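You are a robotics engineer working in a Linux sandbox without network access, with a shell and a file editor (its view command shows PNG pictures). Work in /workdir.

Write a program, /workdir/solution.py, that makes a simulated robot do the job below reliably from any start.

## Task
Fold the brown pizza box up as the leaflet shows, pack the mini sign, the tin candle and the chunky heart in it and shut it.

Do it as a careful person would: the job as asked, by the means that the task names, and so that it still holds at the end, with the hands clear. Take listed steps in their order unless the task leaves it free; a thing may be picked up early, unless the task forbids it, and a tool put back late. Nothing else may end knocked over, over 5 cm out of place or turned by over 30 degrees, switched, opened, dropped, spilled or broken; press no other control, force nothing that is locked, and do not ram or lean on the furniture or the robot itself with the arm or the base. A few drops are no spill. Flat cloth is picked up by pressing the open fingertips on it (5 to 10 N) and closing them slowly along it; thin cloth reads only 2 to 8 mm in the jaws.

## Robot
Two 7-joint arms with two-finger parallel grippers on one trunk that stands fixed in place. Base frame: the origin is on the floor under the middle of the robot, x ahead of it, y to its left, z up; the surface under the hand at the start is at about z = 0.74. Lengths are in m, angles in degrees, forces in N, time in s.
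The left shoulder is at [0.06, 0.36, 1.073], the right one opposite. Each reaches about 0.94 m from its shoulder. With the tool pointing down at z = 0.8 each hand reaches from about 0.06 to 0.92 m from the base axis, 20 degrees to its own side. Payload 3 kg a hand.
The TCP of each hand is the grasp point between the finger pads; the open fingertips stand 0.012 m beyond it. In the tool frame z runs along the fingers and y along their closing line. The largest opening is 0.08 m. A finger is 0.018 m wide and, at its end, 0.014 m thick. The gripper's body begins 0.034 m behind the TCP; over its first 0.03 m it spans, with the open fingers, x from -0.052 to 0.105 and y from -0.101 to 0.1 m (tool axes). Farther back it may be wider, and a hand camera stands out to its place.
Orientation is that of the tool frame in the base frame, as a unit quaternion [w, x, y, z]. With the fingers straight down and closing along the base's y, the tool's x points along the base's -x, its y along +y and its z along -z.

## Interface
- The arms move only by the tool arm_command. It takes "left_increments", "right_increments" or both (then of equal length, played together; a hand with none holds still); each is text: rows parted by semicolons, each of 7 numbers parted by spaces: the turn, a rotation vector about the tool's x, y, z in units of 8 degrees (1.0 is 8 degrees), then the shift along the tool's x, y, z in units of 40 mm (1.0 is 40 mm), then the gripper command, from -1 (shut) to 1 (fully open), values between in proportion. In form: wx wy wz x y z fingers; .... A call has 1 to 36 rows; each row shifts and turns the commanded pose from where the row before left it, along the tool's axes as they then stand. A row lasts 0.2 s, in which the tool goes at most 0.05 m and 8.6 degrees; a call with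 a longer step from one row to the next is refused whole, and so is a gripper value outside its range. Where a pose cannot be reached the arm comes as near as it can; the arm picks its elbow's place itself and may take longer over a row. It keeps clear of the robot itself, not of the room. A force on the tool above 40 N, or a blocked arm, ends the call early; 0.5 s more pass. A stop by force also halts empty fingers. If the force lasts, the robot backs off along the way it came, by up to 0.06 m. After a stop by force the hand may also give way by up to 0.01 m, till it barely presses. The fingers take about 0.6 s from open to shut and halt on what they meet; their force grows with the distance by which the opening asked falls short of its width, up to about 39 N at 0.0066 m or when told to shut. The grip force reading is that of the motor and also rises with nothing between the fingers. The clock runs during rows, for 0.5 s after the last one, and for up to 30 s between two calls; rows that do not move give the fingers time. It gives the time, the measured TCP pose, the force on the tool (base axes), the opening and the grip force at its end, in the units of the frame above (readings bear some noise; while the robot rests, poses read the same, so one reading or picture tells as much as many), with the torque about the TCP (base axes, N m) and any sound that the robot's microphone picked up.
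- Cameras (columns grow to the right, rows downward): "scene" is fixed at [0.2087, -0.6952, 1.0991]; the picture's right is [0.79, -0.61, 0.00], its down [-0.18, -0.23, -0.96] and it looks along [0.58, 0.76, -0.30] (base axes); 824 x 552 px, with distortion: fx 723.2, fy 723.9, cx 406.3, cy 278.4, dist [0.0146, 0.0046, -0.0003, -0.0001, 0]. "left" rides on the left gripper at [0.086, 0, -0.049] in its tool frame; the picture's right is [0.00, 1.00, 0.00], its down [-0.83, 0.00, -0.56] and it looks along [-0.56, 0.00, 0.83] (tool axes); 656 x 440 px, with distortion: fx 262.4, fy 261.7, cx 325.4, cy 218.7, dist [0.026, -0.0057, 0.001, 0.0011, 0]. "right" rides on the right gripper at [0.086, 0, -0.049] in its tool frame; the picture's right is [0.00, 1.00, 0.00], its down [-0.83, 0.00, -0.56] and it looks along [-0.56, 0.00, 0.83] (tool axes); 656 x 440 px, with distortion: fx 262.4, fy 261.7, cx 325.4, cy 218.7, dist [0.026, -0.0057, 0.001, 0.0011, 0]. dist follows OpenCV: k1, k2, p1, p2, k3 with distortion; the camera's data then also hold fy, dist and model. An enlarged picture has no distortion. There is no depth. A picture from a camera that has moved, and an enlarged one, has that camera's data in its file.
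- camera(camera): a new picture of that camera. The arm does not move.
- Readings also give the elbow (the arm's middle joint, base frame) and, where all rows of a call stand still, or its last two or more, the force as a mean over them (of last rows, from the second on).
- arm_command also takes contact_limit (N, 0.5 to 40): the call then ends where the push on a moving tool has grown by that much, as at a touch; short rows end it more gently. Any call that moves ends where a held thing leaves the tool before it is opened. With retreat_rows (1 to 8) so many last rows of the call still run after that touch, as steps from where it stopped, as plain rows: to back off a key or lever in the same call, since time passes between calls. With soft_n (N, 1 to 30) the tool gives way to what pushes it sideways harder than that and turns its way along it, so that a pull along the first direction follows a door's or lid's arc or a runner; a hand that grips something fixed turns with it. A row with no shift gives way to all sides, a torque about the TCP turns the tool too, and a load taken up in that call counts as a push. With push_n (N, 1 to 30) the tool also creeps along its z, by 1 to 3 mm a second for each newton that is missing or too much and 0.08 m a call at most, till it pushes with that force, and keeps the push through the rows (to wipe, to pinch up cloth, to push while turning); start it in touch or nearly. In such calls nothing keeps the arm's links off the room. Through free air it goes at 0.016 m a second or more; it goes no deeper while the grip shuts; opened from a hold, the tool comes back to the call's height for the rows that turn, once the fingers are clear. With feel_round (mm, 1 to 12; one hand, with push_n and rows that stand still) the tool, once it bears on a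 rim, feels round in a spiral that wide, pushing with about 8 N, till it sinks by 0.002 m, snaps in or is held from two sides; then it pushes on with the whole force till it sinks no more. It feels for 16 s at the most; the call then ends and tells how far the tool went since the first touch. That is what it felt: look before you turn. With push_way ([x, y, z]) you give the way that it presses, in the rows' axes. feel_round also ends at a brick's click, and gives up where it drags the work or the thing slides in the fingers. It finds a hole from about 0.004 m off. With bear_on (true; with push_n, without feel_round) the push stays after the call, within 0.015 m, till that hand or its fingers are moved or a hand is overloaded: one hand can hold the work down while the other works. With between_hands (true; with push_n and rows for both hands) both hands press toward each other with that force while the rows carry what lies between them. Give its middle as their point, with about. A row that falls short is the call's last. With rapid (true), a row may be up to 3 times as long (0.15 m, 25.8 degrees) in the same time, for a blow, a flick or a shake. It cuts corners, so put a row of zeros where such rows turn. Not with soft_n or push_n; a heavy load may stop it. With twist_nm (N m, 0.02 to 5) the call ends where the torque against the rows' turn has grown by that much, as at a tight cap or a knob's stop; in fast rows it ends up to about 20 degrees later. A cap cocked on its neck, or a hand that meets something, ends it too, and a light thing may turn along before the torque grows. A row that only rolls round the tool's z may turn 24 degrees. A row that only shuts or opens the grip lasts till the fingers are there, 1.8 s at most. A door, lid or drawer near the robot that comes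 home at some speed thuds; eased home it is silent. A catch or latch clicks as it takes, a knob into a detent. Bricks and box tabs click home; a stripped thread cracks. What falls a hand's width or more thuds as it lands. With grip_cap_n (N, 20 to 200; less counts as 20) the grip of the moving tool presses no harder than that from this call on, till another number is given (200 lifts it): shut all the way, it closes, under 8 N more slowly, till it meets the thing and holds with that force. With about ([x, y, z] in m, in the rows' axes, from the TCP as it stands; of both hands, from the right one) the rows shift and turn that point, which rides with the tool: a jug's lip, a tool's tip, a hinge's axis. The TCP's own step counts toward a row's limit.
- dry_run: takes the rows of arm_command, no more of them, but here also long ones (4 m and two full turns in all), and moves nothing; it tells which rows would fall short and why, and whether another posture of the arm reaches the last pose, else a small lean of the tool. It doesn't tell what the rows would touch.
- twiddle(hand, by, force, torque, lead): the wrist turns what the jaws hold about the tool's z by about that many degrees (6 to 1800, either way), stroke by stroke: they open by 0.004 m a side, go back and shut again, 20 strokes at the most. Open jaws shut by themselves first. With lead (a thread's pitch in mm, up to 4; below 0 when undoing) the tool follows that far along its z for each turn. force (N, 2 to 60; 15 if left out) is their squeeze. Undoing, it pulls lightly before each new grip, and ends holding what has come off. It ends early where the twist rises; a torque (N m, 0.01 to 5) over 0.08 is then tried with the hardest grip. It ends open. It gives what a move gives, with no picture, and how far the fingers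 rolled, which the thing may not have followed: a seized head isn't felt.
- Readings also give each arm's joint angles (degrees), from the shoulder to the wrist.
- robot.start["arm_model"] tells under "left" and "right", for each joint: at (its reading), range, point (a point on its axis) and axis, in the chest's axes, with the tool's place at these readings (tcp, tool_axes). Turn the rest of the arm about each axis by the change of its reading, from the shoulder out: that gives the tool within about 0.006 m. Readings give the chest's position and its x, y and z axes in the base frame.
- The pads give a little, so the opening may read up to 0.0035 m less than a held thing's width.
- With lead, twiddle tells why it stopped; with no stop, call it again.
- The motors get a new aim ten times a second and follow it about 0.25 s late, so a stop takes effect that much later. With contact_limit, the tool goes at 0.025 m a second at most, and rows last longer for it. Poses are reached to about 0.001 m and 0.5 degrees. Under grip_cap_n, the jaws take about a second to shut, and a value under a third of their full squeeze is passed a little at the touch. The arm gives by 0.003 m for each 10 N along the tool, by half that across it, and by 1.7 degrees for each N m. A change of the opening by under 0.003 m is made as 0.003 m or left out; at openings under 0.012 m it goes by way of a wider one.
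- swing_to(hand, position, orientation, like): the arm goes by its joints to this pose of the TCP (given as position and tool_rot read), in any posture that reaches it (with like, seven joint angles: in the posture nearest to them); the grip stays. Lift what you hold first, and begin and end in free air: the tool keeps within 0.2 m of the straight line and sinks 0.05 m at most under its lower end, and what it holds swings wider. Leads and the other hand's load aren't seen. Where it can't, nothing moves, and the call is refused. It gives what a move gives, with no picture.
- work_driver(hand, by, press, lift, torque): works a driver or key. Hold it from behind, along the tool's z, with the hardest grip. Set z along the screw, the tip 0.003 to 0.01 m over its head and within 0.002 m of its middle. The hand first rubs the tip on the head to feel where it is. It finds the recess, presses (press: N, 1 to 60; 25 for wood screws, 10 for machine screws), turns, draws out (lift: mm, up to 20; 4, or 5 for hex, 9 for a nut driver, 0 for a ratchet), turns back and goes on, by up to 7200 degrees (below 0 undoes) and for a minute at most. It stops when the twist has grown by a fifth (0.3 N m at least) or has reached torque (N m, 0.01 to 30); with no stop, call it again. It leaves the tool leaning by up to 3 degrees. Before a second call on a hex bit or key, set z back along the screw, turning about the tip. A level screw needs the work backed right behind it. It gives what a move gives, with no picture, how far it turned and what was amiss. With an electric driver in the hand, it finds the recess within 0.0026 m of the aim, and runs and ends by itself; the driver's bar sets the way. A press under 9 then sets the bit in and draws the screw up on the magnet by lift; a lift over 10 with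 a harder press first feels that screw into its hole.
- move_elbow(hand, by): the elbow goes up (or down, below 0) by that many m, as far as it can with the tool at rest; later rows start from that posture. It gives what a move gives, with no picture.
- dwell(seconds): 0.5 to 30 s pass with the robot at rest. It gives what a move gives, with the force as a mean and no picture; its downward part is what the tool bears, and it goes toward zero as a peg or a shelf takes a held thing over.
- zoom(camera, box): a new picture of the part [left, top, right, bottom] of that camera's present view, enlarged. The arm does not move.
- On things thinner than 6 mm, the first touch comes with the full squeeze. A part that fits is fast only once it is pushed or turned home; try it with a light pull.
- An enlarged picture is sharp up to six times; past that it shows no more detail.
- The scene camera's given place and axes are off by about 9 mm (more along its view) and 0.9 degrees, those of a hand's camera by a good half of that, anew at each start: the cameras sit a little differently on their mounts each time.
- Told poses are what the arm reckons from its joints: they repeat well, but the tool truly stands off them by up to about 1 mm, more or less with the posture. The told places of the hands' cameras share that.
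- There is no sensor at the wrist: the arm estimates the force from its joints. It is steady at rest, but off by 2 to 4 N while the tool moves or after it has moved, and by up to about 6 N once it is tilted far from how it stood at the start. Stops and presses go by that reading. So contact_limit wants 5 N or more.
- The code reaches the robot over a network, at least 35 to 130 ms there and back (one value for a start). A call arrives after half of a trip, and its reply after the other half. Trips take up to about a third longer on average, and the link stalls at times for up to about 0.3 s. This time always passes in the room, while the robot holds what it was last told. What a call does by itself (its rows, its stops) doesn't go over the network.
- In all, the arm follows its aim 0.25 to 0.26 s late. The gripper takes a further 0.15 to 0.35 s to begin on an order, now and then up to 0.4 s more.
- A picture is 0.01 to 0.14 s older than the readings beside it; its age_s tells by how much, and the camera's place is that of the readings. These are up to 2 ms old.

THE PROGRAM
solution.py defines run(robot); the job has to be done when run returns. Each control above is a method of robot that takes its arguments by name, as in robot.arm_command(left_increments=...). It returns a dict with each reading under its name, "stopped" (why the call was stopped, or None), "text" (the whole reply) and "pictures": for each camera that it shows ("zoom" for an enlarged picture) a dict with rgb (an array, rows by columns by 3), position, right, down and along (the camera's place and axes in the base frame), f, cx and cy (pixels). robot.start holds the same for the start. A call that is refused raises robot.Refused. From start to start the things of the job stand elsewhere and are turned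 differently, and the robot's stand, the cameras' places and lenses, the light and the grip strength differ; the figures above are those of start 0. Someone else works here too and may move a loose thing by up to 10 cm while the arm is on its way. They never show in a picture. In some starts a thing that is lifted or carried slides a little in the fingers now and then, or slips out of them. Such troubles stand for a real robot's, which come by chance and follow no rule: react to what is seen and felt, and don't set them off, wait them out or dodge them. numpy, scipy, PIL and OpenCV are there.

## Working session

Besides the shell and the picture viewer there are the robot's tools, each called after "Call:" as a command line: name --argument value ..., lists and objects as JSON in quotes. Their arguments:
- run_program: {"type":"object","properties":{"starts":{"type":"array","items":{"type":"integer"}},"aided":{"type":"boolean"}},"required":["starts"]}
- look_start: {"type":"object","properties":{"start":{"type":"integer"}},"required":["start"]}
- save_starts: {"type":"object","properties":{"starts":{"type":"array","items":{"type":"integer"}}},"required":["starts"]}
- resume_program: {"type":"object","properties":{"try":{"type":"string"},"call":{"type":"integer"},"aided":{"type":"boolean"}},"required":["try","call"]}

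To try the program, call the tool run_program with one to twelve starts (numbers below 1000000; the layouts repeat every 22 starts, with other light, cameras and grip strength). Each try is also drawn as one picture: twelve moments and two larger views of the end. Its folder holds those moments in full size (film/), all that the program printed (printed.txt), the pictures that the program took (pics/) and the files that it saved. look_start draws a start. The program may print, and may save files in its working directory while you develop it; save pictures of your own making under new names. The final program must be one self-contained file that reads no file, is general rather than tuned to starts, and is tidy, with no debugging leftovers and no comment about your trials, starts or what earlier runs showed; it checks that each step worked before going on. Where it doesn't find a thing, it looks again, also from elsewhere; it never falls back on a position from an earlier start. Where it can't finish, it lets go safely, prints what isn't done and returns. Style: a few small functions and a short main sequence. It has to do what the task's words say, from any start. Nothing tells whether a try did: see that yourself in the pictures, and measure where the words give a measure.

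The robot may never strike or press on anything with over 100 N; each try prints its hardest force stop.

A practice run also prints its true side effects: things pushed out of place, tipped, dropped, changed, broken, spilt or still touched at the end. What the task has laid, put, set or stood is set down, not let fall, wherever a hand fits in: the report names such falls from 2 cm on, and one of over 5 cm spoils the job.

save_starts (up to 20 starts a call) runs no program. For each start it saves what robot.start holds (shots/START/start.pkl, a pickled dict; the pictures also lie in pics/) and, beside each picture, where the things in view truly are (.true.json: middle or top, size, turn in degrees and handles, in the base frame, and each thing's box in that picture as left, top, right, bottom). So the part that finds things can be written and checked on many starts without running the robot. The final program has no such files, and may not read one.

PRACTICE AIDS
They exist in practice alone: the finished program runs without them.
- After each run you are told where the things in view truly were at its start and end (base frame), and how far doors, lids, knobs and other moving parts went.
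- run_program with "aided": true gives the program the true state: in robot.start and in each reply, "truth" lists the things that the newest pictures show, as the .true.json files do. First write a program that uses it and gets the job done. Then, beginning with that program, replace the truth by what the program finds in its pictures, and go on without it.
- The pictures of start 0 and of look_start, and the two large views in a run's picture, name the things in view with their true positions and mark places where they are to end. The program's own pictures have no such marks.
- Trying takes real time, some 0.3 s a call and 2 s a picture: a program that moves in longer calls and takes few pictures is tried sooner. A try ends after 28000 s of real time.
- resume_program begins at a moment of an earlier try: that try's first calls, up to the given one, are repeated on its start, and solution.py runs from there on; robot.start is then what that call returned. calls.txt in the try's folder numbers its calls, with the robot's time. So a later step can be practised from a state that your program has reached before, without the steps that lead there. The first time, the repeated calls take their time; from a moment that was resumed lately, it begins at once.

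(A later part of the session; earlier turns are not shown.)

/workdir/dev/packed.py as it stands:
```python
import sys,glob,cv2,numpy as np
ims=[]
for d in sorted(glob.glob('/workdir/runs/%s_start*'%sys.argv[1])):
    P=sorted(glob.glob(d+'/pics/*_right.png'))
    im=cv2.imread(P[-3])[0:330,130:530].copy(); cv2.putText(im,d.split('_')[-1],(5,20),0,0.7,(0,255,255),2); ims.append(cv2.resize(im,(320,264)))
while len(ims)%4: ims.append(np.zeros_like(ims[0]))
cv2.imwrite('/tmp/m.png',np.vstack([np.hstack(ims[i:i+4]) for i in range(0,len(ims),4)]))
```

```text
truly, at the end (base frame, m): brown pizza box middle [0.533, -0.028, 0.741], turned 121.0 degrees; brown pizza box inside top [0.531, -0.029, 0.743], turned 121.0 degrees; brown pizza box lid middle [0.529, -0.031, 0.786], turned to 91.7 degrees (shut 90.0, open 0.0); brown pizza box wall top middle [0.608, 0.018, 0.79], turned to 85.8 degrees (shut 90.0, open 0.0); brown pizza box right lid wing middle [0.488, 0.041, 0.767], turned to 87.7 degrees (shut 90.0, open 0.0); brown pizza box right side middle [0.488, 0.046, 0.766], turned to 89.4 degrees (shut 90.0, open 0.0); brown pizza box left lid wing middle [0.574, -0.1, 0.767], turned to 87.7 degrees (shut 90.0, open 0.0); brown pizza box left side middle [0.578, -0.103, 0.766], turned to 89.4 degrees (shut 90.0, open 0.0); brown pizza box inner wall middle [0.605, 0.016, 0.766], turned to 93.3 degrees (shut 90.0, open 0.0); brown pizza box lid flap middle [0.6, 0.013, 0.763], turned to 94.7 degrees (shut 90.0, open 0.0); brown pizza box front wall middle [0.611, 0.019, 0.766], turned to 89.4 degrees (shut 90.0, open 0.0); brown pizza box right back ear middle [0.426, -0.023, 0.766], turned to 90.0 degrees (shut 90.0, open 0.0); brown pizza box back wall middle [0.455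, -0.076, 0.766], turned to 90.5 degrees (shut 90.0, open 0.0); tea towel middle [0.608, -0.557, 0.757], its own corners [[0.734, -0.555, 0.742], [0.639, -0.547, 0.741], [0.485, -0.625, 0.741], [0.557, -0.516, 0.755]], 19% lying open
truly, parts that move: brown pizza box right front ear turns from 90 (shut) to 0 (open) degrees: -0 at the start, -76.8 to 99.6 on the way, 89.6 at the end; brown pizza box wall top turns from 90 (shut) to 0 (open) degrees: -0 at the start, -0 to 89.2 on the way, 85.8 at the end; brown pizza box inner wall turns from 90 (shut) to 0 (open) degrees: 0 at the start, 0 to 110.8 on the way, 93.3 at the end; brown pizza box front wall turns from 90 (shut) to 0 (open) degrees: -0 at the start, -0 to 91.3 on the way, 89.4 at the end; brown pizza box right lid wing turns from 90 (shut) to 0 (open) degrees: 0 at the start, 0 to 97.2 on the way, 87.7 at the end; brown pizza box right side turns from 90 (shut) to 0 (open) degrees: 0 at the start, -0.1 to 160.5 on the way, 89.4 at the end; brown pizza box lid flap turns from 90 (shut) to 0 (open) degrees: 0 at the start, 0 to 172 on the way, 94.7 at the end; brown pizza box lid turns from 90 (shut) to 0 (open) degrees: 0 at the start, -1.2 to 91.7 on the way, 91.7 at the end

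start 215: the program ran to its end; ended at 953 s after 417 calls; force stops 0; side effects: none; picture: runs/177_start215/film.png
truly, at the start (base frame, m): brown pizza box middle [0.687, -0.059, 0.741], turned -162.0 degrees; mini sign middle [0.563, -0.312, 0.751], turned -73.0 degrees; brown pizza box inside top [0.688, -0.061, 0.743], turned -162.0 degrees; tin candle middle [0.874, -0.439, 0.756], turned 0.0 degrees; chunky heart middle [0.64, 0.24, 0.75], turned 174.0 degrees; brown pizza box inner wall middle [0.634, 0.103, 0.741], turned to 0.0 degrees (shut 90.0, open 0.0); brown pizza box wall top middle [0.642, 0.077, 0.741], turned to -0.0 degrees (shut 90.0, open 0.0); brown pizza box front wall middle [0.651, 0.051, 0.741], turned to -0.0 degrees (shut 90.0, open 0.0); brown pizza box left front ear middle [0.755, 0.087, 0.741], turned to -0.0 degrees (shut 90.0, open 0.0); brown pizza box right front ear middle [0.545, 0.018, 0.741], turned to -0.0 degrees (shut 90.0, open 0.0); brown pizza box right back ear middle [0.618, -0.203, 0.741], turned to 0.0 degrees (shut 90.0, open 0.0); brown pizza box right lid wing middle [0.663, -0.308, 0.741], turned to 0.0 degrees (shut 90.0, open 0.0); brown pizza box left side middle [0.792, -0.024, 0.741], turned to 0.0 degrees (shut 90.0, open 0.0); brown pizza box right side middle [0.582, -0.094, 0.741], turned to 0.0 degrees (shut 90.0, open 0.0); brown pizza box lid middle [0.758, -0.274, 0.741], turned to 0.0 degrees (shut 90.0, open 0.0); brown pizza box back wall middle [0.723, -0.169, 0.741], turned to -0.0 degrees (shut 90.0, open 0.0)
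truly, at the end (base frame, m): brown pizza box middle [0.583, 0.005, 0.741], turned 121.0 degrees; brown pizza box inside top [0.582, 0.004, 0.743], turned 121.0 degrees; brown pizza box lid middle [0.579, 0.003, 0.786], turned to 91.7 degrees (shut 90.0, open 0.0); brown pizza box wall top middle [0.659, 0.051, 0.79], turned to 86.3 degrees (shut 90.0, open 0.0); brown pizza box right lid wing middle [0.539, 0.075, 0.767], turned to 87.7 degrees (shut 90.0, open 0.0); brown pizza box right side middle [0.539, 0.08, 0.766], turned to 89.4 degrees (shut 90.0, open 0.0); brown pizza box left lid wing middle [0.624, -0.067, 0.767], turned to 87.7 degrees (shut 90.0, open 0.0); brown pizza box left side middle [0.628, -0.069, 0.766], turned to 89.4 degrees (shut 90.0, open 0.0); brown pizza box inner wall middle [0.656, 0.049, 0.766], turned to 92.8 degrees (shut 90.0, open 0.0); brown pizza box lid flap middle [0.651, 0.046, 0.763], turned to 94.5 degrees (shut 90.0, open 0.0); brown pizza box front wall middle [0.662, 0.052, 0.766], turned to 89.4 degrees (shut 90.0, open 0.0); brown pizza box right back ear middle [0.477, 0.011, 0.766], turned to 90.0 degrees (shut 90.0, open 0.0); brown pizza box back wall middle [0.505, -0.042, 0.766], turned to 90.5 degrees (shut 90.0, open 0.0); box leaflet middle [0.974, -0.017, 0.873], turned -92.0 degrees
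truly, parts that move: brown pizza box inner wall turns from 90 (shut) to 0 (open) degrees: 0 at the start, 0 to 109.1 on the way, 92.8 at the end; brown pizza box wall top turns from 90 (shut) to 0 (open) degrees: -0 at the start, -0 to 89.2 on the way, 86.3 at the end; brown pizza box front wall turns from 90 (shut) to 0 (open) degrees: -0 at the start, -0 to 91.2 on the way, 89.4 at the end; brown pizza box left front ear turns from 90 (shut) to 0 (open) degrees: -0 at the start, -76 to 97 on the way, 89.6 at the end; brown pizza box right front ear turns from 90 (shut) to 0 (open) degrees: -0 at the start, -75.1 to 99.7 on the way, 89.6 at the end; brown pizza box right back ear turns from 90 (shut) to 0 (open) degrees: 0 at the start, -75.1 to 90 on the way, 90 at the end; brown pizza box right lid wing turns from 90 (shut) to 0 (open) degrees: 0 at the start, 0 to 91.2 on the way, 87.7 at the end; brown pizza box left side turns from 90 (shut) to 0 (open) degrees: 0 at the start, 0 to 160.3 on the way, 89.4 at the end

start 216: the program ran to its end; ended at 920 s after 410 calls; force stops 1, the hardest at 40 N; side effects: none; picture: runs/177_start216/film.png
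truly, at the start (base frame, m): brown pizza box middle [0.663, 0.114, 0.741], turned -172.0 degrees; mini sign middle [0.574, -0.286, 0.751], turned -113.0 degrees; brown pizza box inside top [0.663, 0.113, 0.743], turned -172.0 degrees; tin candle middle [0.907, -0.268, 0.756], turned -127.0 degrees; chunky heart middle [0.6, 0.362, 0.75], turned 81.0 degrees; brown pizza box right front ear middle [0.538, 0.216, 0.741], turned to -0.0 degrees (shut 90.0, open 0.0); brown pizza box inner wall middle [0.64, 0.283, 0.741], turned to 0.0 degrees (shut 90.0, open 0.0); brown pizza box wall top middle [0.644, 0.256, 0.741], turned to -0.0 degrees (shut 90.0, open 0.0); brown pizza box front wall middle [0.648, 0.229, 0.741], turned to -0.0 degrees (shut 90.0, open 0.0); brown pizza box right side middle [0.553, 0.1, 0.741], turned to 0.0 degrees (shut 90.0, open 0.0); brown pizza box left front ear middle [0.757, 0.246, 0.741], turned to -0.0 degrees (shut 90.0, open 0.0); brown pizza box right lid wing middle [0.594, -0.126, 0.741], turned to 0.0 degrees (shut 90.0, open 0.0); brown pizza box left side middle [0.773, 0.129, 0.741], turned to 0.0 degrees (shut 90.0, open 0.0); brown pizza box lid flap middle [0.708, -0.215, 0.741], turned to 0.0 degrees (shut 90.0, open 0.0); brown pizza box lid middle [0.694, -0.11, 0.741], turned to 0.0 degrees (shut 90.0, open 0.0); brown pizza box right back ear middle [0.569, -0.015, 0.741], turned to 0.0 degrees (shut 90.0, open 0.0)
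truly, at the end (base frame, m): brown pizza box middle [0.536, -0.029, 0.741], turned 122.0 degrees; brown pizza box inside top [0.535, -0.03, 0.743], turned 122.0 degrees; brown pizza box lid middle [0.532, -0.032, 0.786], turned to 91.7 degrees (shut 90.0, open 0.0); brown pizza box wall top middle [0.611, 0.018, 0.79], turned to 83.0 degrees (shut 90.0, open 0.0); brown pizza box right lid wing middle [0.49, 0.04, 0.767], turned to 87.7 degrees (shut 90.0, open 0.0); brown pizza box right side middle [0.49, 0.044, 0.766], turned to 89.4 degrees (shut 90.0, open 0.0); brown pizza box right front ear middle [0.58, 0.067, 0.766], turned to 89.6 degrees (shut 90.0, open 0.0); brown pizza box left lid wing middle [0.578, -0.1, 0.767], turned to 87.8 degrees (shut 90.0, open 0.0); brown pizza box left side middle [0.582, -0.102, 0.766], turned to 89.4 degrees (shut 90.0, open 0.0); brown pizza box inner wall middle [0.608, 0.016, 0.767], turned to 96.1 degrees (shut 90.0, open 0.0); brown pizza box lid flap middle [0.603, 0.013, 0.763], turned to 93.8 degrees (shut 90.0, open 0.0); brown pizza box front wall middle [0.614, 0.02, 0.766], turned to 89.4 degrees (shut 90.0, open 0.0); brown pizza box right back ear middle [0.43, -0.026, 0.766], turned to 90.0 degrees (shut 90.0, open 0.0); brown pizza box back wall middle [0.459, -0.078, 0.766], turned to 90.5 degrees (shut 90.0, open 0.0); tea towel middle [0.608, -0.557, 0.757], its own corners [[0.734, -0.555, 0.742], [0.639, -0.547, 0.741], [0.485, -0.625, 0.741], [0.557, -0.516, 0.755]], 19% lying open; box leaflet middle [0.934, 0.096, 0.873], turned -90.0 degrees
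truly, parts that move: brown pizza box right front ear turns from 90 (shut) to 0 (open) degrees: -0 at the start, -76.6 to 99.2 on the way, 89.6 at the end; brown pizza box inner wall turns from 90 (shut) to 0 (open) degrees: 0 at the start, 0 to 118.2 on the way, 96.1 at the end; brown pizza box wall top turns from 90 (shut) to 0 (open) degrees: -0 at the start, -0 to 88.4 on the way, 83 at the end; brown pizza box front wall turns from 90 (shut) to 0 (open) degrees: -0 at the start, -0 to 91.4 on the way, 89.4 at the end; brown pizza box right side turns from 90 (shut) to 0 (open) degrees: 0 at the start, 0 to 160.4 on the way, 89.4 at the end; brown pizza box left front ear turns from 90 (shut) to 0 (open) degrees: -0 at the start, -76.5 to 98.2 on the way, 89.6 at the end; brown pizza box right lid wing turns from 90 (shut) to 0 (open) degrees: 0 at the start, 0 to 95.7 on the way, 87.7 at the end; brown pizza box left side turns from 90 (shut) to 0 (open) degrees: 0 at the start, 0 to 160.4 on the way, 89.4 at the end

start 217: the program ran to its end; ended at 1004 s after 452 calls; force stops 0; side effects: none; picture: runs/177_start217/film.png
truly, at the start (base frame, m): brown pizza box middle [0.608, 0.016, 0.741], turned -173.0 degrees; mini sign middle [0.538, -0.375, 0.751], turned -118.0 degrees; brown pizza box inside top [0.608, 0.015, 0.743], turned -173.0 degrees; tin candle middle [0.875, -0.31, 0.756], turned -101.0 degrees; chunky heart middle [0.712, 0.261, 0.75], turned -158.0 degrees; brown pizza box right front ear middle [0.484, 0.12, 0.741], turned to -0.0 degrees (shut 90.0, open 0.0); brown pizza box inner wall middle [0.588, 0.185, 0.741], turned to 0.0 degrees (shut 90.0, open 0.0); brown pizza box wall top middle [0.591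, 0.158, 0.741], turned to -0.0 degrees (shut 90.0, open 0.0); brown pizza box front wall middle [0.594, 0.131, 0.741], turned to -0.0 degrees (shut 90.0, open 0.0); brown pizza box right side middle [0.498, 0.003, 0.741], turned to 0.0 degrees (shut 90.0, open 0.0); brown pizza box left front ear middle [0.704, 0.146, 0.741], turned to -0.0 degrees (shut 90.0, open 0.0); brown pizza box right lid wing middle [0.535, -0.224, 0.741], turned to 0.0 degrees (shut 90.0, open 0.0); brown pizza box left side middle [0.718, 0.029, 0.741], turned to 0.0 degrees (shut 90.0, open 0.0); brown pizza box right back ear middle [0.512, -0.111, 0.741], turned to 0.0 degrees (shut 90.0, open 0.0); brown pizza box lid middle [0.635, -0.208, 0.741], turned to 0.0 degrees (shut 90.0, open 0.0); brown pizza box lid flap middle [0.647, -0.314, 0.741], turned to 0.0 degrees (shut 90.0, open 0.0)
truly, at the end (base frame, m): brown pizza box middle [0.534, -0.031, 0.741], turned 121.0 degrees; brown pizza box inside top [0.532, -0.032, 0.743], turned 121.0 degrees; brown pizza box lid middle [0.53, -0.033, 0.786], turned to 91.7 degrees (shut 90.0, open 0.0); brown pizza box wall top middle [0.609, 0.015, 0.79], turned to 86.5 degrees (shut 90.0, open 0.0); brown pizza box right lid wing middle [0.489, 0.039, 0.767], turned to 87.7 degrees (shut 90.0, open 0.0); brown pizza box right side middle [0.489, 0.043, 0.766], turned to 89.4 degrees (shut 90.0, open 0.0); brown pizza box left lid wing middle [0.575, -0.103, 0.767], turned to 87.7 degrees (shut 90.0, open 0.0); brown pizza box left side middle [0.579, -0.105, 0.766], turned to 89.4 degrees (shut 90.0, open 0.0); brown pizza box inner wall middle [0.606, 0.013, 0.766], turned to 92.6 degrees (shut 90.0, open 0.0); brown pizza box lid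 flap middle [0.602, 0.01, 0.763], turned to 94.2 degrees (shut 90.0, open 0.0); brown pizza box front wall middle [0.612, 0.017, 0.766], turned to 89.4 degrees (shut 90.0, open 0.0); brown pizza box right back ear middle [0.427, -0.026, 0.766], turned to 90.0 degrees (shut 90.0, open 0.0); brown pizza box back wall middle [0.455, -0.078, 0.766], turned to 90.5 degrees (shut 90.0, open 0.0); box leaflet middle [0.902, -0.015, 0.873], turned -82.0 degrees; tea towel middle [0.608, -0.557, 0.757], its own corners [[0.734, -0.555, 0.742], [0.639, -0.547, 0.741], [0.485, -0.625, 0.741], [0.557, -0.515, 0.755]], 19% lying open
truly, parts that move: brown pizza box right front ear turns from 90 (shut) to 0 (open) degrees: -0 at the start, -75.5 to 99.6 on the way, 89.6 at the end; brown pizza box inner wall turns from 90 (shut) to 0 (open) degrees: 0 at the start, 0 to 109 on the way, 92.6 at the end; brown pizza box wall top turns from 90 (shut) to 0 (open) degrees: -0 at the start, -0 to 89.5 on the way, 86.5 at the end; brown pizza box front wall turns from 90 (shut) to 0 (open) degrees: -0 at the start, -0.2 to 91.3 on the way, 89.4 at the end; brown pizza box right side turns from 90 (shut) to 0 (open) degrees: 0 at the start, -0.2 to 160.1 on the way, 89.4 at the end; brown pizza box left front ear turns from 90 (shut) to 0 (open) degrees: -0 at the start, -76.9 to 97.4 on the way, 89.6 at the end; brown pizza box right lid wing turns from 90 (shut) to 0 (open) degrees: 0 at the start, 0 to 98.9 on the way, 87.7 at the end; brown pizza box left side turns from 90 (shut) to 0 (open) degrees: 0 at the start, 0 to 160.5 on the way, 89.4 at the end

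start 218: the program ran to its end; ended at 972 s after 440 calls; force stops 0; side effects: none; picture: runs/177_start218/film.png
truly, at the start (base frame, m): brown pizza box middle [0.697, 0.058, 0.741], turned 176.0 degrees; mini sign middle [0.622, -0.367, 0.751], turned 48.0 degrees; brown pizza box inside top [0.697, 0.056, 0.743], turned 176.0 degrees; tin candle middle [0.921, -0.348, 0.756], turned 166.0 degrees; chunky heart middle [0.816, 0.318, 0.75], turned -15.0 degrees; brown pizza box right front ear middle [0.594, 0.182, 0.741], turned to -0.0 degrees (shut 90.0, open 0.0); brown pizza box right lid wing middle [0.583, -0.165, 0.741], turned to 0.0 degrees (shut 90.0, open 0.0); brown pizza box front wall middle [0.705, 0.173, 0.741], turned to -0.0 degrees (shut 90.0, open 0.0); brown pizza box right side middle [0.587, 0.064, 0.741], turned to 0.0 degrees (shut 90.0, open 0.0); brown pizza box wall top middle [0.706, 0.201, 0.741], turned to -0.0 degrees (shut 90.0, open 0.0); brown pizza box inner wall middle [0.708, 0.227, 0.741], turned to 0.0 degrees (shut 90.0, open 0.0); brown pizza box lid flap middle [0.677, -0.274, 0.741], turned to 0.0 degrees (shut 90.0, open 0.0); brown pizza box lid middle [0.683, -0.168, 0.741], turned to 0.0 degrees (shut 90.0, open 0.0); brown pizza box right back ear middle [0.58, -0.051, 0.741], turned to 0.0 degrees (shut 90.0, open 0.0); brown pizza box left front ear middle [0.815, 0.168, 0.741], turned to -0.0 degrees (shut 90.0, open 0.0); brown pizza box left side middle [0.808, 0.051, 0.741], turned to 0.0 degrees (shut 90.0, open 0.0)
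truly, at the end (base frame, m): brown pizza box middle [0.633, 0.044, 0.741], turned 120.0 degrees; brown pizza box inside top [0.632, 0.043, 0.743], turned 120.0 degrees; brown pizza box lid middle [0.63, 0.042, 0.786], turned to 91.7 degrees (shut 90.0, open 0.0); brown pizza box wall top middle [0.71, 0.088, 0.79], turned to 83.9 degrees (shut 90.0, open 0.0); brown pizza box right lid wing middle [0.59, 0.115, 0.767], turned to 87.7 degrees (shut 90.0, open 0.0); brown pizza box right side middle [0.59, 0.119, 0.766], turned to 89.4 degrees (shut 90.0, open 0.0); brown pizza box right front ear middle [0.681, 0.138, 0.766], turned to 89.6 degrees (shut 90.0, open 0.0); brown pizza box left lid wing middle [0.673, -0.029, 0.767], turned to 87.7 degrees (shut 90.0, open 0.0); brown pizza box left side middle [0.677, -0.031, 0.766], turned to 89.4 degrees (shut 90.0, open 0.0); brown pizza box inner wall middle [0.707, 0.086, 0.767], turned to 95.2 degrees (shut 90.0, open 0.0); brown pizza box lid flap middle [0.703, 0.084, 0.763], turned to 93.2 degrees (shut 90.0, open 0.0); brown pizza box front wall middle [0.713, 0.09, 0.766], turned to 89.4 degrees (shut 90.0, open 0.0); brown pizza box back wall middle [0.554, -0.002, 0.766], turned to 90.5 degrees (shut 90.0, open 0.0); box leaflet middle [1.057, 0.018, 0.873], turned -89.0 degrees
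truly, parts that move: brown pizza box right front ear turns from 90 (shut) to 0 (open) degrees: -0 at the start, -74.7 to 99.9 on the way, 89.6 at the end; brown pizza box right lid wing turns from 90 (shut) to 0 (open) degrees: 0 at the start, 0 to 94 on the way, 87.7 at the end; brown pizza box front wall turns from 90 (shut) to 0 (open) degrees: -0 at the start, -0 to 91.6 on the way, 89.4 at the end; brown pizza box right side turns from 90 (shut) to 0 (open) degrees: 0 at the start, 0 to 159.9 on the way, 89.4 at the end; brown pizza box wall top turns from 90 (shut) to 0 (open) degrees: -0 at the start, -0 to 89.2 on the way, 83.9 at the end; brown pizza box inner wall turns from 90 (shut) to 0 (open) degrees: 0 at the start, 0 to 118.8 on the way, 95.2 at the end; brown pizza box lid flap turns from 90 (shut) to 0 (open) degrees: 0 at the start, 0 to 171.1 on the way, 93.2 at the end; brown pizza box lid turns from 90 (shut) to 0 (open) degrees: 0 at the start, -1.1 to 91.7 on the way, 91.7 at the end

start 219: the program ran to its end; ended at 886 s after 401 calls; force stops 0; side effects: none; picture: runs/177_start219/film.png
truly, at the start (base frame, m): brown pizza box middle [0.665, 0.054, 0.741], turned -176.0 degrees; mini sign middle [0.921, -0.336, 0.751], turned -136.0 degrees; brown pizza box inside top [0.666, 0.052, 0.743], turned -176.0 degrees; tin candle middle [0.696, -0.377, 0.756], turned -150.0 degrees; chunky heart middle [0.674, 0.33, 0.75], turned 87.0 degrees; brown pizza box inner wall middle [0.652, 0.223, 0.741], turned to 0.0 degrees (shut 90.0, open 0.0); brown pizza box wall top middle [0.654, 0.197, 0.741], turned to -0.0 degrees (shut 90.0, open 0.0); brown pizza box front wall middle [0.657, 0.169, 0.741], turned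 to -0.0 degrees (shut 90.0, open 0.0); brown pizza box right front ear middle [0.546, 0.162, 0.741], turned to -0.0 degrees (shut 90.0, open 0.0); brown pizza box left front ear middle [0.767, 0.179, 0.741], turned to -0.0 degrees (shut 90.0, open 0.0); brown pizza box right side middle [0.555, 0.045, 0.741], turned to -0.0 degrees (shut 90.0, open 0.0); brown pizza box left side middle [0.776, 0.062, 0.741], turned to 0.0 degrees (shut 90.0, open 0.0); tea towel middle [0.708, -0.607, 0.757], its own corners [[0.835, -0.605, 0.742], [0.739, -0.597, 0.741], [0.585, -0.675, 0.741], [0.657, -0.565, 0.755]], 19% lying open; brown pizza box back wall middle [0.674, -0.062, 0.741], turned to -0.0 degrees (shut 90.0, open 0.0); brown pizza box right back ear middle [0.564, -0.07, 0.741], turned to 0.0 degrees (shut 90.0, open 0.0)
truly, at the end (base frame, m): brown pizza box middle [0.635, 0.044, 0.741], turned 122.0 degrees; brown pizza box inside top [0.633, 0.043, 0.743], turned 122.0 degrees; brown pizza box lid middle [0.631, 0.041, 0.786], turned to 91.7 degrees (shut 90.0, open 0.0); brown pizza box wall top middle [0.71, 0.091, 0.79], turned to 82.8 degrees (shut 90.0, open 0.0); brown pizza box right lid wing middle [0.589, 0.113, 0.767], turned to 87.7 degrees (shut 90.0, open 0.0); brown pizza box right side middle [0.589, 0.117, 0.766], turned to 89.4 degrees (shut 90.0, open 0.0); brown pizza box right front ear middle [0.679, 0.14, 0.766], turned to 89.6 degrees (shut 90.0, open 0.0); brown pizza box left lid wing middle [0.677, -0.027, 0.767], turned to 87.7 degrees (shut 90.0, open 0.0); brown pizza box left side middle [0.681, -0.03, 0.766], turned to 89.4 degrees (shut 90.0, open 0.0); brown pizza box inner wall middle [0.707, 0.089, 0.767], turned to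 96.2 degrees (shut 90.0, open 0.0); brown pizza box lid flap middle [0.702, 0.086, 0.763], turned to 94.2 degrees (shut 90.0, open 0.0); brown pizza box front wall middle [0.713, 0.093, 0.766], turned to 89.4 degrees (shut 90.0, open 0.0); brown pizza box right back ear middle [0.528, 0.048, 0.766], turned to 90.0 degrees (shut 90.0, open 0.0); brown pizza box back wall middle [0.557, -0.005, 0.766], turned to 90.5 degrees (shut 90.0, open 0.0); box leaflet middle [1.03, -0.05, 0.873], turned -95.0 degrees
truly, parts that move: brown pizza box inner wall turns from 90 (shut) to 0 (open) degrees: 0 at the start, 0 to 119.1 on the way, 96.2 at the end; brown pizza box wall top turns from 90 (shut) to 0 (open) degrees: -0 at the start, -0 to 88.4 on the way, 82.8 at the end; brown pizza box front wall turns from 90 (shut) to 0 (open) degrees: -0 at the start, -0 to 91.5 on the way, 89.4 at the end; brown pizza box right front ear turns from 90 (shut) to 0 (open) degrees: -0 at the start, -72.4 to 99.9 on the way, 89.6 at the end; brown pizza box left front ear turns from 90 (shut) to 0 (open) degrees: -0 at the start, -75.7 to 99 on the way, 89.6 at the end; brown pizza box right side turns from 90 (shut) to 0 (open) degrees: -0 at the start, -0 to 159.1 on the way, 89.4 at the end; brown pizza box left side turns from 90 (shut) to 0 (open) degrees: 0 at the start, 0 to 160.2 on the way, 89.4 at the end; brown pizza box back wall turns from 90 (shut) to 0 (open) degrees: -0 at the start, -1 to 90.6 on the way, 90.5 at the end

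start 220: the program ran to its end; ended at 835 s after 365 calls; force stops 0; side effects: none; picture: runs/177_start220/film.png
truly, at the start (base frame, m): brown pizza box middle [0.717, 0.069, 0.741], turned 166.0 degrees; mini sign middle [0.622, -0.329, 0.751], turned 2.0 degrees; brown pizza box inside top [0.717, 0.068, 0.743], turned 166.0 degrees; tin candle middle [0.753, -0.321, 0.756], turned -12.0 degrees; chunky heart middle [0.87, 0.33, 0.75], turned -91.0 degrees; brown pizza box right front ear middle [0.639, 0.211, 0.741], turned to -0.0 degrees (shut 90.0, open 0.0); brown pizza box inner wall middle [0.76, 0.234, 0.741], turned to 0.0 degrees (shut 90.0, open 0.0); brown pizza box wall top middle [0.753, 0.208, 0.741], turned to -0.0 degrees (shut 90.0, open 0.0); brown pizza box front wall middle [0.746, 0.182, 0.741], turned to -0.0 degrees (shut 90.0, open 0.0); brown pizza box right side middle [0.61, 0.097, 0.741], turned to 0.0 degrees (shut 90.0, open 0.0); brown pizza box right lid wing middle [0.563, -0.128, 0.741], turned to 0.0 degrees (shut 90.0, open 0.0); brown pizza box lid flap middle [0.635, -0.252, 0.741], turned to 0.0 degrees (shut 90.0, open 0.0); brown pizza box lid middle [0.661, -0.15, 0.741], turned to 0.0 degrees (shut 90.0, open 0.0); brown pizza box left front ear middle [0.853, 0.156, 0.741], turned to -0.0 degrees (shut 90.0, open 0.0); brown pizza box right back ear middle [0.582, -0.015, 0.741], turned to 0.0 degrees (shut 90.0, open 0.0); brown pizza box back wall middle [0.688, -0.043, 0.741], turned to -0.0 degrees (shut 90.0, open 0.0)
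truly, at the end (base frame, m): brown pizza box middle [0.638, 0.045, 0.741], turned 122.0 degrees; brown pizza box inside top [0.637, 0.044, 0.743], turned 122.0 degrees; brown pizza box lid middle [0.634, 0.042, 0.786], turned to 91.7 degrees (shut 90.0, open 0.0); brown pizza box wall top middle [0.713, 0.092, 0.79], turned to 86.0 degrees (shut 90.0, open 0.0); brown pizza box right lid wing middle [0.592, 0.113, 0.767], turned to 87.7 degrees (shut 90.0, open 0.0); brown pizza box right side middle [0.592, 0.118, 0.766], turned to 89.4 degrees (shut 90.0, open 0.0); brown pizza box left lid wing middle [0.68, -0.027, 0.767], turned to 87.7 degrees (shut 90.0, open 0.0); brown pizza box left side middle [0.684, -0.029, 0.766], turned to 89.4 degrees (shut 90.0, open 0.0); brown pizza box inner wall middle [0.71, 0.09, 0.766], turned to 93.2 degrees (shut 90.0, open 0.0); brown pizza box lid flap middle [0.705, 0.087, 0.763], turned to 94.4 degrees (shut 90.0, open 0.0); brown pizza box front wall middle [0.716, 0.093, 0.766], turned to 89.4 degrees (shut 90.0, open 0.0); brown pizza box right back ear middle [0.532, 0.048, 0.766], turned to 90.0 degrees (shut 90.0, open 0.0); brown pizza box back wall middle [0.561, -0.004, 0.766], turned to 90.5 degrees (shut 90.0, open 0.0); box leaflet middle [1.033, -0.099, 0.873], turned -101.0 degrees
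truly, parts that move: brown pizza box right front ear turns from 90 (shut) to 0 (open) degrees: -0 at the start, -74.4 to 99.2 on the way, 89.6 at the end; brown pizza box inner wall turns from 90 (shut) to 0 (open) degrees: 0 at the start, 0 to 112.5 on the way, 93.2 at the end; brown pizza box wall top turns from 90 (shut) to 0 (open) degrees: -0 at the start, -0 to 89.3 on the way, 86 at the end; brown pizza box front wall turns from 90 (shut) to 0 (open) degrees: -0 at the start, -0.1 to 91.8 on the way, 89.4 at the end; brown pizza box right side turns from 90 (shut) to 0 (open) degrees: 0 at the start, 0 to 159.7 on the way, 89.4 at the end; brown pizza box right lid wing turns from 90 (shut) to 0 (open) degrees: 0 at the start, -0.5 to 98 on the way, 87.7 at the end; brown pizza box lid flap turns from 90 (shut) to 0 (open) degrees: 0 at the start, 0 to 172 on the way, 94.4 at the end; brown pizza box lid turns from 90 (shut) to 0 (open) degrees: 0 at the start, -1.1 to 91.7 on the way, 91.7 at the end
```

```bash
cd /workdir && for d in runs/177_start*; do echo "$d: $(cat $d/printed.txt | tr '\n' '|')"; done; python3 dev/packed.py 177
```

```text
runs/177_start209: 
runs/177_start210: 
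runs/177_start211: 
runs/177_start212: 
runs/177_start213: 
runs/177_start214: 
runs/177_start215: 
runs/177_start216: 
runs/177_start217: 
runs/177_start218: 
runs/177_start219: 
runs/177_start220: 
```

View /tmp/m.png

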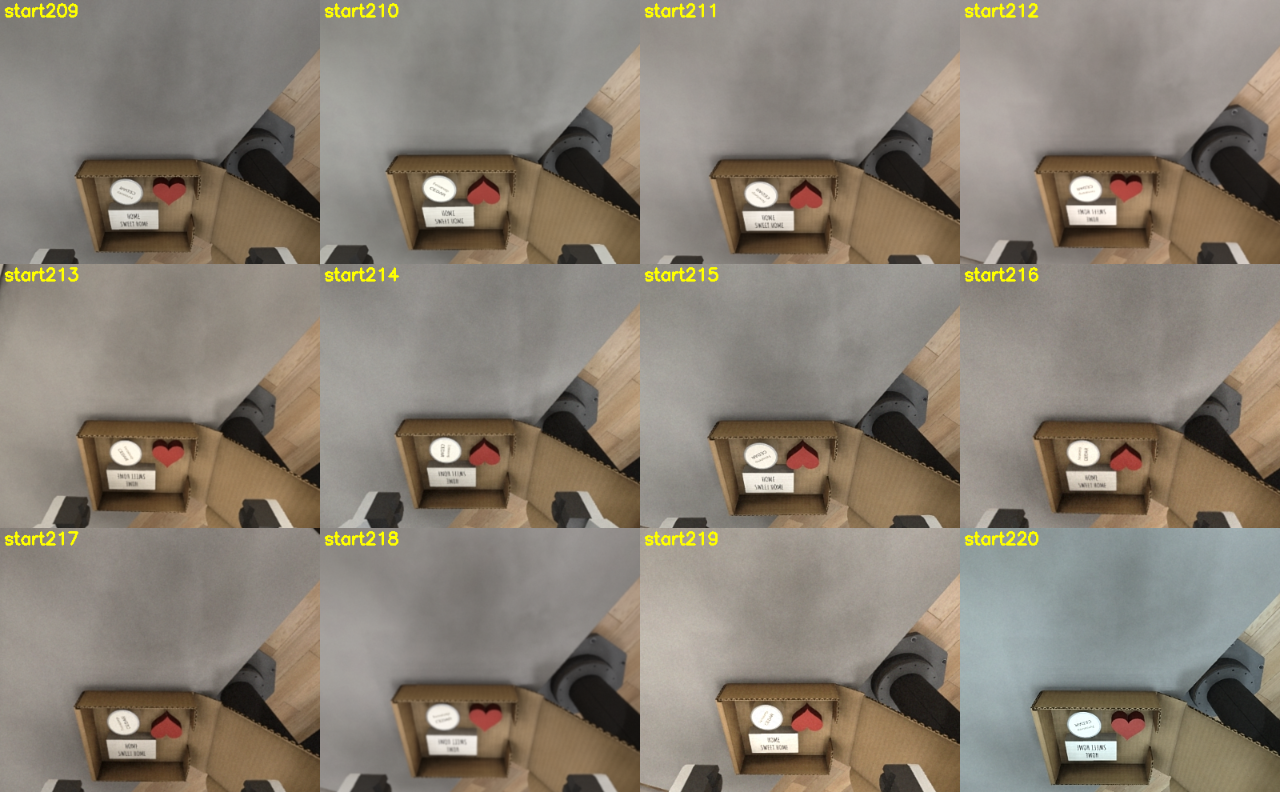

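```bash
cd /workdir && awk '{printf "%s:%.1f%s ", $1, $2-p, substr($4,1,1); if ($4=="camera" && q=="camera") printf "\n"} {p=$2; q=$4}' runs/177_start216/calls.txt
```

```text
1:1.4a 2:0.0c 3:0.1c 
4:3.3a 5:0.1c 6:0.1c 
7:5.7a 8:0.3d 9:1.9a 10:1.4a 11:0.1c 12:1.9a 13:2.2a 14:1.9a 15:0.1d 16:2.8a 17:2.1a 18:4.0a 19:0.8a 20:2.2a 21:1.3a 22:1.3a 23:0.0c 24:3.8a 25:0.4d 26:2.2a 27:1.4a 28:0.0c 29:1.8a 30:2.2a 31:1.9a 32:0.1d 33:2.2a 34:2.1a 35:3.9a 36:0.8a 37:2.3a 38:1.4a 39:1.3a 40:0.0c 41:2.2a 42:4.4a 43:3.3a 44:4.1a 45:2.8a 46:6.4a 47:1.7a 48:1.8a 49:3.7a 50:0.0c 51:0.1c 
52:3.4a 53:2.2s 54:4.2a 55:3.9a 56:3.5a 57:1.6a 58:1.5a 59:3.8a 60:0.0c 61:0.1c 
62:2.5a 63:2.9s 64:3.0s 65:4.0a 66:3.0a 67:1.4a 68:3.2a 69:0.7a 70:3.6a 71:3.0a 72:1.8a 73:2.1a 74:1.0a 75:1.5a 76:3.3a 77:3.5a 78:1.8a 79:7.8a 80:2.4a 81:0.9a 82:1.4a 83:1.7a 84:3.3a 85:0.1c 86:0.0c 
87:4.0a 88:1.0s 89:3.2a 90:2.7a 91:1.4a 92:4.8a 93:1.0a 94:7.7a 95:2.5a 96:0.9a 97:1.4a 98:1.7a 99:3.3a 100:0.1c 101:0.1c 
102:4.7a 103:1.5s 104:4.2a 105:2.0a 106:1.3a 107:3.0a 108:5.7a 109:1.7a 110:2.4a 111:5.7a 112:1.0a 113:1.3a 114:1.7a 115:2.7a 116:0.1c 117:0.1c 
118:4.0a 119:3.8a 120:2.8a 121:1.4a 122:4.1a 123:0.8a 124:3.6a 125:2.7a 126:1.8a 127:2.9a 128:1.7a 129:0.8a 130:3.3a 131:2.6a 132:1.8a 133:4.1a 134:1.0a 135:0.7a 136:3.5a 137:1.0a 138:1.7a 139:7.6a 140:0.9a 141:1.0a 142:1.3a 143:2.5a 144:3.8a 145:0.0c 146:0.1c 
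147:4.2a 148:3.8a 149:2.5a 150:1.3a 151:4.2a 152:5.3a 153:4.4a 154:5.1a 155:3.6a 156:1.4a 157:1.4a 158:2.2a 159:3.1a 160:1.5a 161:1.7a 162:1.3a 163:2.2a 164:1.7a 165:2.0a 166:1.7a 167:1.8a 168:3.2a 169:1.7a 170:1.0a 171:3.7a 172:0.1c 173:0.1c 
174:4.6a 175:1.5s 176:3.1a 177:2.8a 178:1.3a 179:3.7a 180:5.9a 181:1.2a 182:2.3a 183:5.8a 184:0.9a 185:0.7a 186:1.2a 187:2.2a 188:0.0c 189:0.1c 
190:3.6a 191:4.5a 192:2.5a 193:1.4a 194:3.7a 195:0.7a 196:3.4a 197:3.2a 198:1.8a 199:2.1a 200:1.2a 201:0.7a 202:1.5a 203:3.6a 204:3.5a 205:1.7a 206:2.2a 207:1.0a 208:0.7a 209:2.9a 210:3.5a 211:1.8a 212:7.7a 213:2.0a 214:0.9a 215:1.6a 216:1.7a 217:3.7a 218:0.1c 219:0.1c 
220:4.1a 221:4.2a 222:2.5a 223:1.3a 224:3.7a 225:1.0a 226:8.2a 227:1.9a 228:1.0a 229:1.5a 230:1.8a 231:3.4a 232:0.1c 233:0.1c 
234:3.6a 235:4.1a 236:2.6a 237:1.4a 238:2.7a 239:0.8a 240:3.7a 241:2.9a 242:1.7a 243:2.2a 244:1.7a 245:0.7a 246:3.6a 247:3.5a 248:1.9a 249:7.7a 250:2.0a 251:2.3a 252:1.0a 253:1.7a 254:1.7a 255:3.7a 256:0.1c 257:0.1c 
258:3.8a 259:3.9a 260:2.0a 261:1.3a 262:3.8a 263:2.1a 264:6.4a 265:1.9a 266:1.8a 267:1.5a 268:2.0a 269:1.1a 270:3.7a 271:0.1c 272:0.1c 
273:4.0a 274:3.5a 275:4.8a 276:1.4a 277:2.9a 278:1.5a 279:8.5a 280:5.0a 281:1.1a 282:0.9a 283:1.4a 284:3.9a 285:0.0c 286:0.1c 
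287:5.3a 288:2.9s 289:4.7s 290:4.0a 291:1.9a 292:0.8a 293:7.1a 294:1.8a 295:2.1a 296:1.6a 297:0.9a 298:2.5a 299:0.1c 300:0.1c 
301:5.2a 302:0.3d 303:2.6a 304:1.3a 305:0.1c 306:1.3a 307:2.2a 308:1.9a 309:5.2a 310:2.7a 311:3.6a 312:0.8a 313:1.7a 314:1.6a 315:1.2a 316:0.1c 317:3.9a 318:0.1c 319:0.1c 
320:4.5a 321:0.5d 322:3.2a 323:3.1a 324:0.0c 325:1.3a 326:2.1a 327:2.0a 328:0.1d 329:6.9a 330:3.0a 331:3.6a 332:0.7a 333:2.0a 334:1.3a 335:1.3a 336:0.0c 337:4.4a 338:0.0c 339:0.1c 
340:4.5a 341:0.9d 342:2.4a 343:2.1a 344:0.0c 345:1.3a 346:2.2a 347:2.1a 348:5.8a 349:2.7a 350:4.0a 351:0.8a 352:1.7a 353:1.4a 354:1.2a 355:0.1c 356:3.2a 357:0.1c 358:0.1c 
359:4.5a 360:0.3d 361:3.1a 362:1.5a 363:0.0c 364:1.8a 365:2.1a 366:2.0a 367:5.9a 368:2.8a 369:3.0a 370:0.8a 371:1.9a 372:1.4a 373:1.2a 374:0.1c 375:3.9a 376:0.0c 377:0.1c 
378:4.5a 379:2.9s 380:2.1s 381:1.6s 382:6.2a 383:2.9a 384:7.8a 385:4.0a 386:1.1a 387:1.4a 388:1.1a 389:1.4a 390:2.5a 391:0.1c 392:0.2c 
393:5.1a 394:2.9s 395:1.0s 396:3.0a 397:2.1a 398:3.0a 399:2.1a 400:1.6a 401:2.1a 402:2.2a 403:1.3a 404:1.0a 405:1.3a 406:3.8a 407:0.0c 408:0.1c 
409:3.2a 410:0.9a 
```

```bash
cd /workdir && cat > solution.py <<'EOF'
def run(robot):
    print(robot.start['stopped'], [l for l in robot.start['text'].splitlines() if 'stop' in l or 'force' in l or 'position' in l or 'rot' in l or 'joint a' in l])
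EOF
```

```text
(no output)
```

Call:
resume_program --try "177_start216" --call 56

```text
start 216: the program ran to its end; ended at 111 s after 0 calls; force stops 0; side effects: none; picture: runs/178_start216/film.png
truly, at the start (base frame, m): brown pizza box middle [0.663, 0.114, 0.741], turned -172.0 degrees; mini sign middle [0.574, -0.286, 0.751], turned -113.0 degrees; brown pizza box inside top [0.663, 0.113, 0.743], turned -172.0 degrees; tin candle middle [0.907, -0.268, 0.756], turned -127.0 degrees; chunky heart middle [0.6, 0.362, 0.75], turned 81.0 degrees; brown pizza box right front ear middle [0.538, 0.216, 0.741], turned to -0.0 degrees (shut 90.0, open 0.0); brown pizza box inner wall middle [0.64, 0.283, 0.741], turned to 0.0 degrees (shut 90.0, open 0.0); brown pizza box wall top middle [0.644, 0.256, 0.741], turned to -0.0 degrees (shut 90.0, open 0.0); brown pizza box front wall middle [0.648, 0.229, 0.741], turned to -0.0 degrees (shut 90.0, open 0.0); brown pizza box right side middle [0.553, 0.1, 0.741], turned to 0.0 degrees (shut 90.0, open 0.0); brown pizza box left front ear middle [0.757, 0.246, 0.741], turned to -0.0 degrees (shut 90.0, open 0.0); brown pizza box right lid wing middle [0.594, -0.126, 0.741], turned to 0.0 degrees (shut 90.0, open 0.0); brown pizza box left side middle [0.773, 0.129, 0.741], turned to 0.0 degrees (shut 90.0, open 0.0); brown pizza box lid flap middle [0.708, -0.215, 0.741], turned to 0.0 degrees (shut 90.0, open 0.0); brown pizza box lid middle [0.694, -0.11, 0.741], turned to 0.0 degrees (shut 90.0, open 0.0); brown pizza box right back ear middle [0.569, -0.015, 0.741], turned to 0.0 degrees (shut 90.0, open 0.0)
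truly, at the end (base frame, m): brown pizza box middle [0.55, 0.109, 0.742], turned 180.0 degrees; mini sign middle [0.648, -0.347, 0.751], turned -133.0 degrees; brown pizza box inside top [0.55, 0.108, 0.743], turned 180.0 degrees; tin candle middle [0.907, -0.268, 0.756], turned -127.0 degrees; chunky heart middle [0.626, 0.371, 0.75], turned 82.0 degrees; brown pizza box left lid wing middle [0.651, -0.12, 0.742], turned to -0.0 degrees (shut 90.0, open 0.0); brown pizza box left front ear middle [0.661, 0.227, 0.742], turned to 0.1 degrees (shut 90.0, open 0.0); brown pizza box inner wall middle [0.55, 0.279, 0.742], turned to -0.0 degrees (shut 90.0, open 0.0); brown pizza box wall top middle [0.55, 0.252, 0.742], turned to -0.0 degrees (shut 90.0, open 0.0); brown pizza box front wall middle [0.55, 0.225, 0.742], turned to 0.0 degrees (shut 90.0, open 0.0); brown pizza box left back ear middle [0.66, -0.006, 0.742], turned to 0.1 degrees (shut 90.0, open 0.0); brown pizza box lid middle [0.55, -0.117, 0.742], turned to -0.0 degrees (shut 90.0, open 0.0); brown pizza box lid flap middle [0.55, -0.223, 0.742], turned to 0.2 degrees (shut 90.0, open 0.0); brown pizza box left side middle [0.661, 0.109, 0.742], turned to 0.1 degrees (shut 90.0, open 0.0); brown pizza box back wall middle [0.55, -0.007, 0.742], turned to 0.0 degrees (shut 90.0, open 0.0); brown pizza box right front ear middle [0.44, 0.227, 0.742], turned to 0.0 degrees (shut 90.0, open 0.0)
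truly, parts that move: brown pizza box right front ear turns from 90 (shut) to 0 (open) degrees: -0 at the start, -0 to -0 on the way, 0 at the end; brown pizza box inner wall turns from 90 (shut) to 0 (open) degrees: 0 at the start, 0 to 0 on the way, -0 at the end; brown pizza box wall top turns from 90 (shut) to 0 (open) degrees: -0 at the start, -0 to -0 on the way, -0 at the end; brown pizza box front wall turns from 90 (shut) to 0 (open) degrees: -0 at the start, -0 to -0 on the way, 0 at the end; brown pizza box right side turns from 90 (shut) to 0 (open) degrees: 0 at the start, 0 to 0.1 on the way, 0.1 at the end; brown pizza box left front ear turns from 90 (shut) to 0 (open) degrees: -0 at the start, -0 to 0.1 on the way, 0.1 at the end; brown pizza box right lid wing turns from 90 (shut) to 0 (open) degrees: 0 at the start, 0 to 0.2 on the way, 0.2 at the end; brown pizza box left side turns from 90 (shut) to 0 (open) degrees: 0 at the start, 0 to 0.1 on the way, 0.1 at the end
None ['left_position: [0.6455, 0.2842, 0.7727]', 'left_tool_rot: [0.028, 0.0, 1.0, 0.001]', 'left_wrist_force: [0.6, 0.0, -0.2]', 'left_finger_force: 30.5', 'left_joint angles: [9.5, 35.1, -1.9, 119.0, 1.4, 22.7, 6.7]', 'right_position: [0.6844, -0.1327, 0.7722]', 'right_tool_rot: [0.027, -0.002, 1.0, 0.001]', 'right_wrist_force: [-2.2, -0.6, -1.1]', 'right_finger_force: 30.8', 'right_joint angles: [29.1, 44.7, -9.4, 100.9, 10.2, 32.2, 13.8]', 'chest position: [-0.0001, -0.0, 1.0733]']
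```

```bash
cd /workdir && sh dev/build && cmp solution.py dev/final_165.py && echo restored
```

```text
restored
```

```bash
cd /workdir && cat > solution.py <<'EOF'
def run(robot):
    print(robot.start['stopped'], [l for l in robot.start['text'].splitlines() if 'stop' in l or 'force' in l or 'position' in l or 'rot' in l or 'joint a' in l])
EOF
```

```text
(no output)
```

Call:
resume_program --try "177_start216" --call 183

```text
start 216: the program ran to its end; ended at 415 s after 0 calls; force stops 0; side effects: shipper roll is still touched; picture: runs/179_start216/film.png
truly, at the start (base frame, m): brown pizza box middle [0.663, 0.114, 0.741], turned -172.0 degrees; mini sign middle [0.574, -0.286, 0.751], turned -113.0 degrees; brown pizza box inside top [0.663, 0.113, 0.743], turned -172.0 degrees; tin candle middle [0.907, -0.268, 0.756], turned -127.0 degrees; chunky heart middle [0.6, 0.362, 0.75], turned 81.0 degrees; brown pizza box right front ear middle [0.538, 0.216, 0.741], turned to -0.0 degrees (shut 90.0, open 0.0); brown pizza box inner wall middle [0.64, 0.283, 0.741], turned to 0.0 degrees (shut 90.0, open 0.0); brown pizza box wall top middle [0.644, 0.256, 0.741], turned to -0.0 degrees (shut 90.0, open 0.0); brown pizza box front wall middle [0.648, 0.229, 0.741], turned to -0.0 degrees (shut 90.0, open 0.0); brown pizza box right side middle [0.553, 0.1, 0.741], turned to 0.0 degrees (shut 90.0, open 0.0); brown pizza box left front ear middle [0.757, 0.246, 0.741], turned to -0.0 degrees (shut 90.0, open 0.0); brown pizza box right lid wing middle [0.594, -0.126, 0.741], turned to 0.0 degrees (shut 90.0, open 0.0); brown pizza box left side middle [0.773, 0.129, 0.741], turned to 0.0 degrees (shut 90.0, open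 0.0); brown pizza box lid flap middle [0.708, -0.215, 0.741], turned to 0.0 degrees (shut 90.0, open 0.0); brown pizza box lid middle [0.694, -0.11, 0.741], turned to 0.0 degrees (shut 90.0, open 0.0); brown pizza box right back ear middle [0.569, -0.015, 0.741], turned to 0.0 degrees (shut 90.0, open 0.0)
truly, at the end (base frame, m): brown pizza box middle [0.548, 0.099, 0.742], turned -179.0 degrees; brown pizza box inside top [0.548, 0.098, 0.743], turned -179.0 degrees; tin candle middle [0.907, -0.268, 0.756], turned -127.0 degrees; chunky heart middle [0.626, 0.371, 0.75], turned 82.0 degrees; brown pizza box wall top middle [0.546, 0.188, 0.789], turned to 92.0 degrees (shut 90.0, open 0.0); brown pizza box right back ear middle [0.49, 0.009, 0.766], turned to 87.4 degrees (shut 90.0, open 0.0); brown pizza box inner wall middle [0.546, 0.184, 0.766], turned to 87.2 degrees (shut 90.0, open 0.0); brown pizza box front wall middle [0.546, 0.191, 0.766], turned to 89.9 degrees (shut 90.0, open 0.0); brown pizza box back wall middle [0.55, -0.016, 0.742], turned to -0.1 degrees (shut 90.0, open 0.0); brown pizza box left front ear middle [0.604, 0.189, 0.766], turned to 89.6 degrees (shut 90.0, open 0.0); brown pizza box left back ear middle [0.609, 0.011, 0.766], turned to 86.4 degrees (shut 90.0, open 0.0); brown pizza box lid middle [0.552, -0.127, 0.742], turned to 0.1 degrees (shut 90.0, open 0.0); brown pizza box right side middle [0.461, 0.098, 0.766], turned to 89.4 degrees (shut 90.0, open 0.0); brown pizza box right lid wing middle [0.451, -0.132, 0.742], turned to 0.3 degrees (shut 90.0, open 0.0); brown pizza box left side middle [0.635, 0.101, 0.766], turned to 89.5 degrees (shut 90.0, open 0.0); brown pizza box lid flap middle [0.554, -0.233, 0.742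], turned to 0.1 degrees (shut 90.0, open 0.0)
truly, parts that move: brown pizza box right front ear turns from 90 (shut) to 0 (open) degrees: -0 at the start, -76.1 to 97.1 on the way, 89.6 at the end; brown pizza box inner wall turns from 90 (shut) to 0 (open) degrees: 0 at the start, 0 to 104.4 on the way, 87.2 at the end; brown pizza box wall top turns from 90 (shut) to 0 (open) degrees: -0 at the start, -0 to 97.5 on the way, 92 at the end; brown pizza box front wall turns from 90 (shut) to 0 (open) degrees: -0 at the start, -0 to 90.7 on the way, 89.9 at the end; brown pizza box right side turns from 90 (shut) to 0 (open) degrees: 0 at the start, 0 to 160.3 on the way, 89.4 at the end; brown pizza box left front ear turns from 90 (shut) to 0 (open) degrees: -0 at the start, -76.2 to 95.9 on the way, 89.6 at the end; brown pizza box right lid wing turns from 90 (shut) to 0 (open) degrees: 0 at the start, 0 to 0.3 on the way, 0.3 at the end; brown pizza box left side turns from 90 (shut) to 0 (open) degrees: 0 at the start, 0 to 160.3 on the way, 89.5 at the end
None ['left_position: [0.5476, 0.1868, 0.803]', 'left_tool_rot: [0.001, 0.7, 0.715, 0.0]', 'left_wrist_force: [0.9, 1.8, 28.8]', 'left_finger_force: 0.1', 'left_joint angles: [-38.0, 41.0, 53.6, 128.7, -57.0, 39.0, -31.2]', 'right_position: [0.5008, -0.0196, 0.7754]', 'right_tool_rot: [-0.085, 0.706, -0.685, -0.158]', 'right_wrist_force: [-0.5, -0.5, -1.1]', 'right_finger_force: 27.0', 'right_joint angles: [-20.6, 50.7, 48.6, 124.7, -41.6, 22.7, -36.9]', 'chest position: [-0.0005, -0.0002, 1.0733]']
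```

```bash
cd /workdir && sh dev/build && cmp solution.py dev/final_165.py && echo restored
```

```text
restored
```

```bash
cd /workdir && cmp solution.py dev/final_165.py && echo ready
```

```text
ready
```

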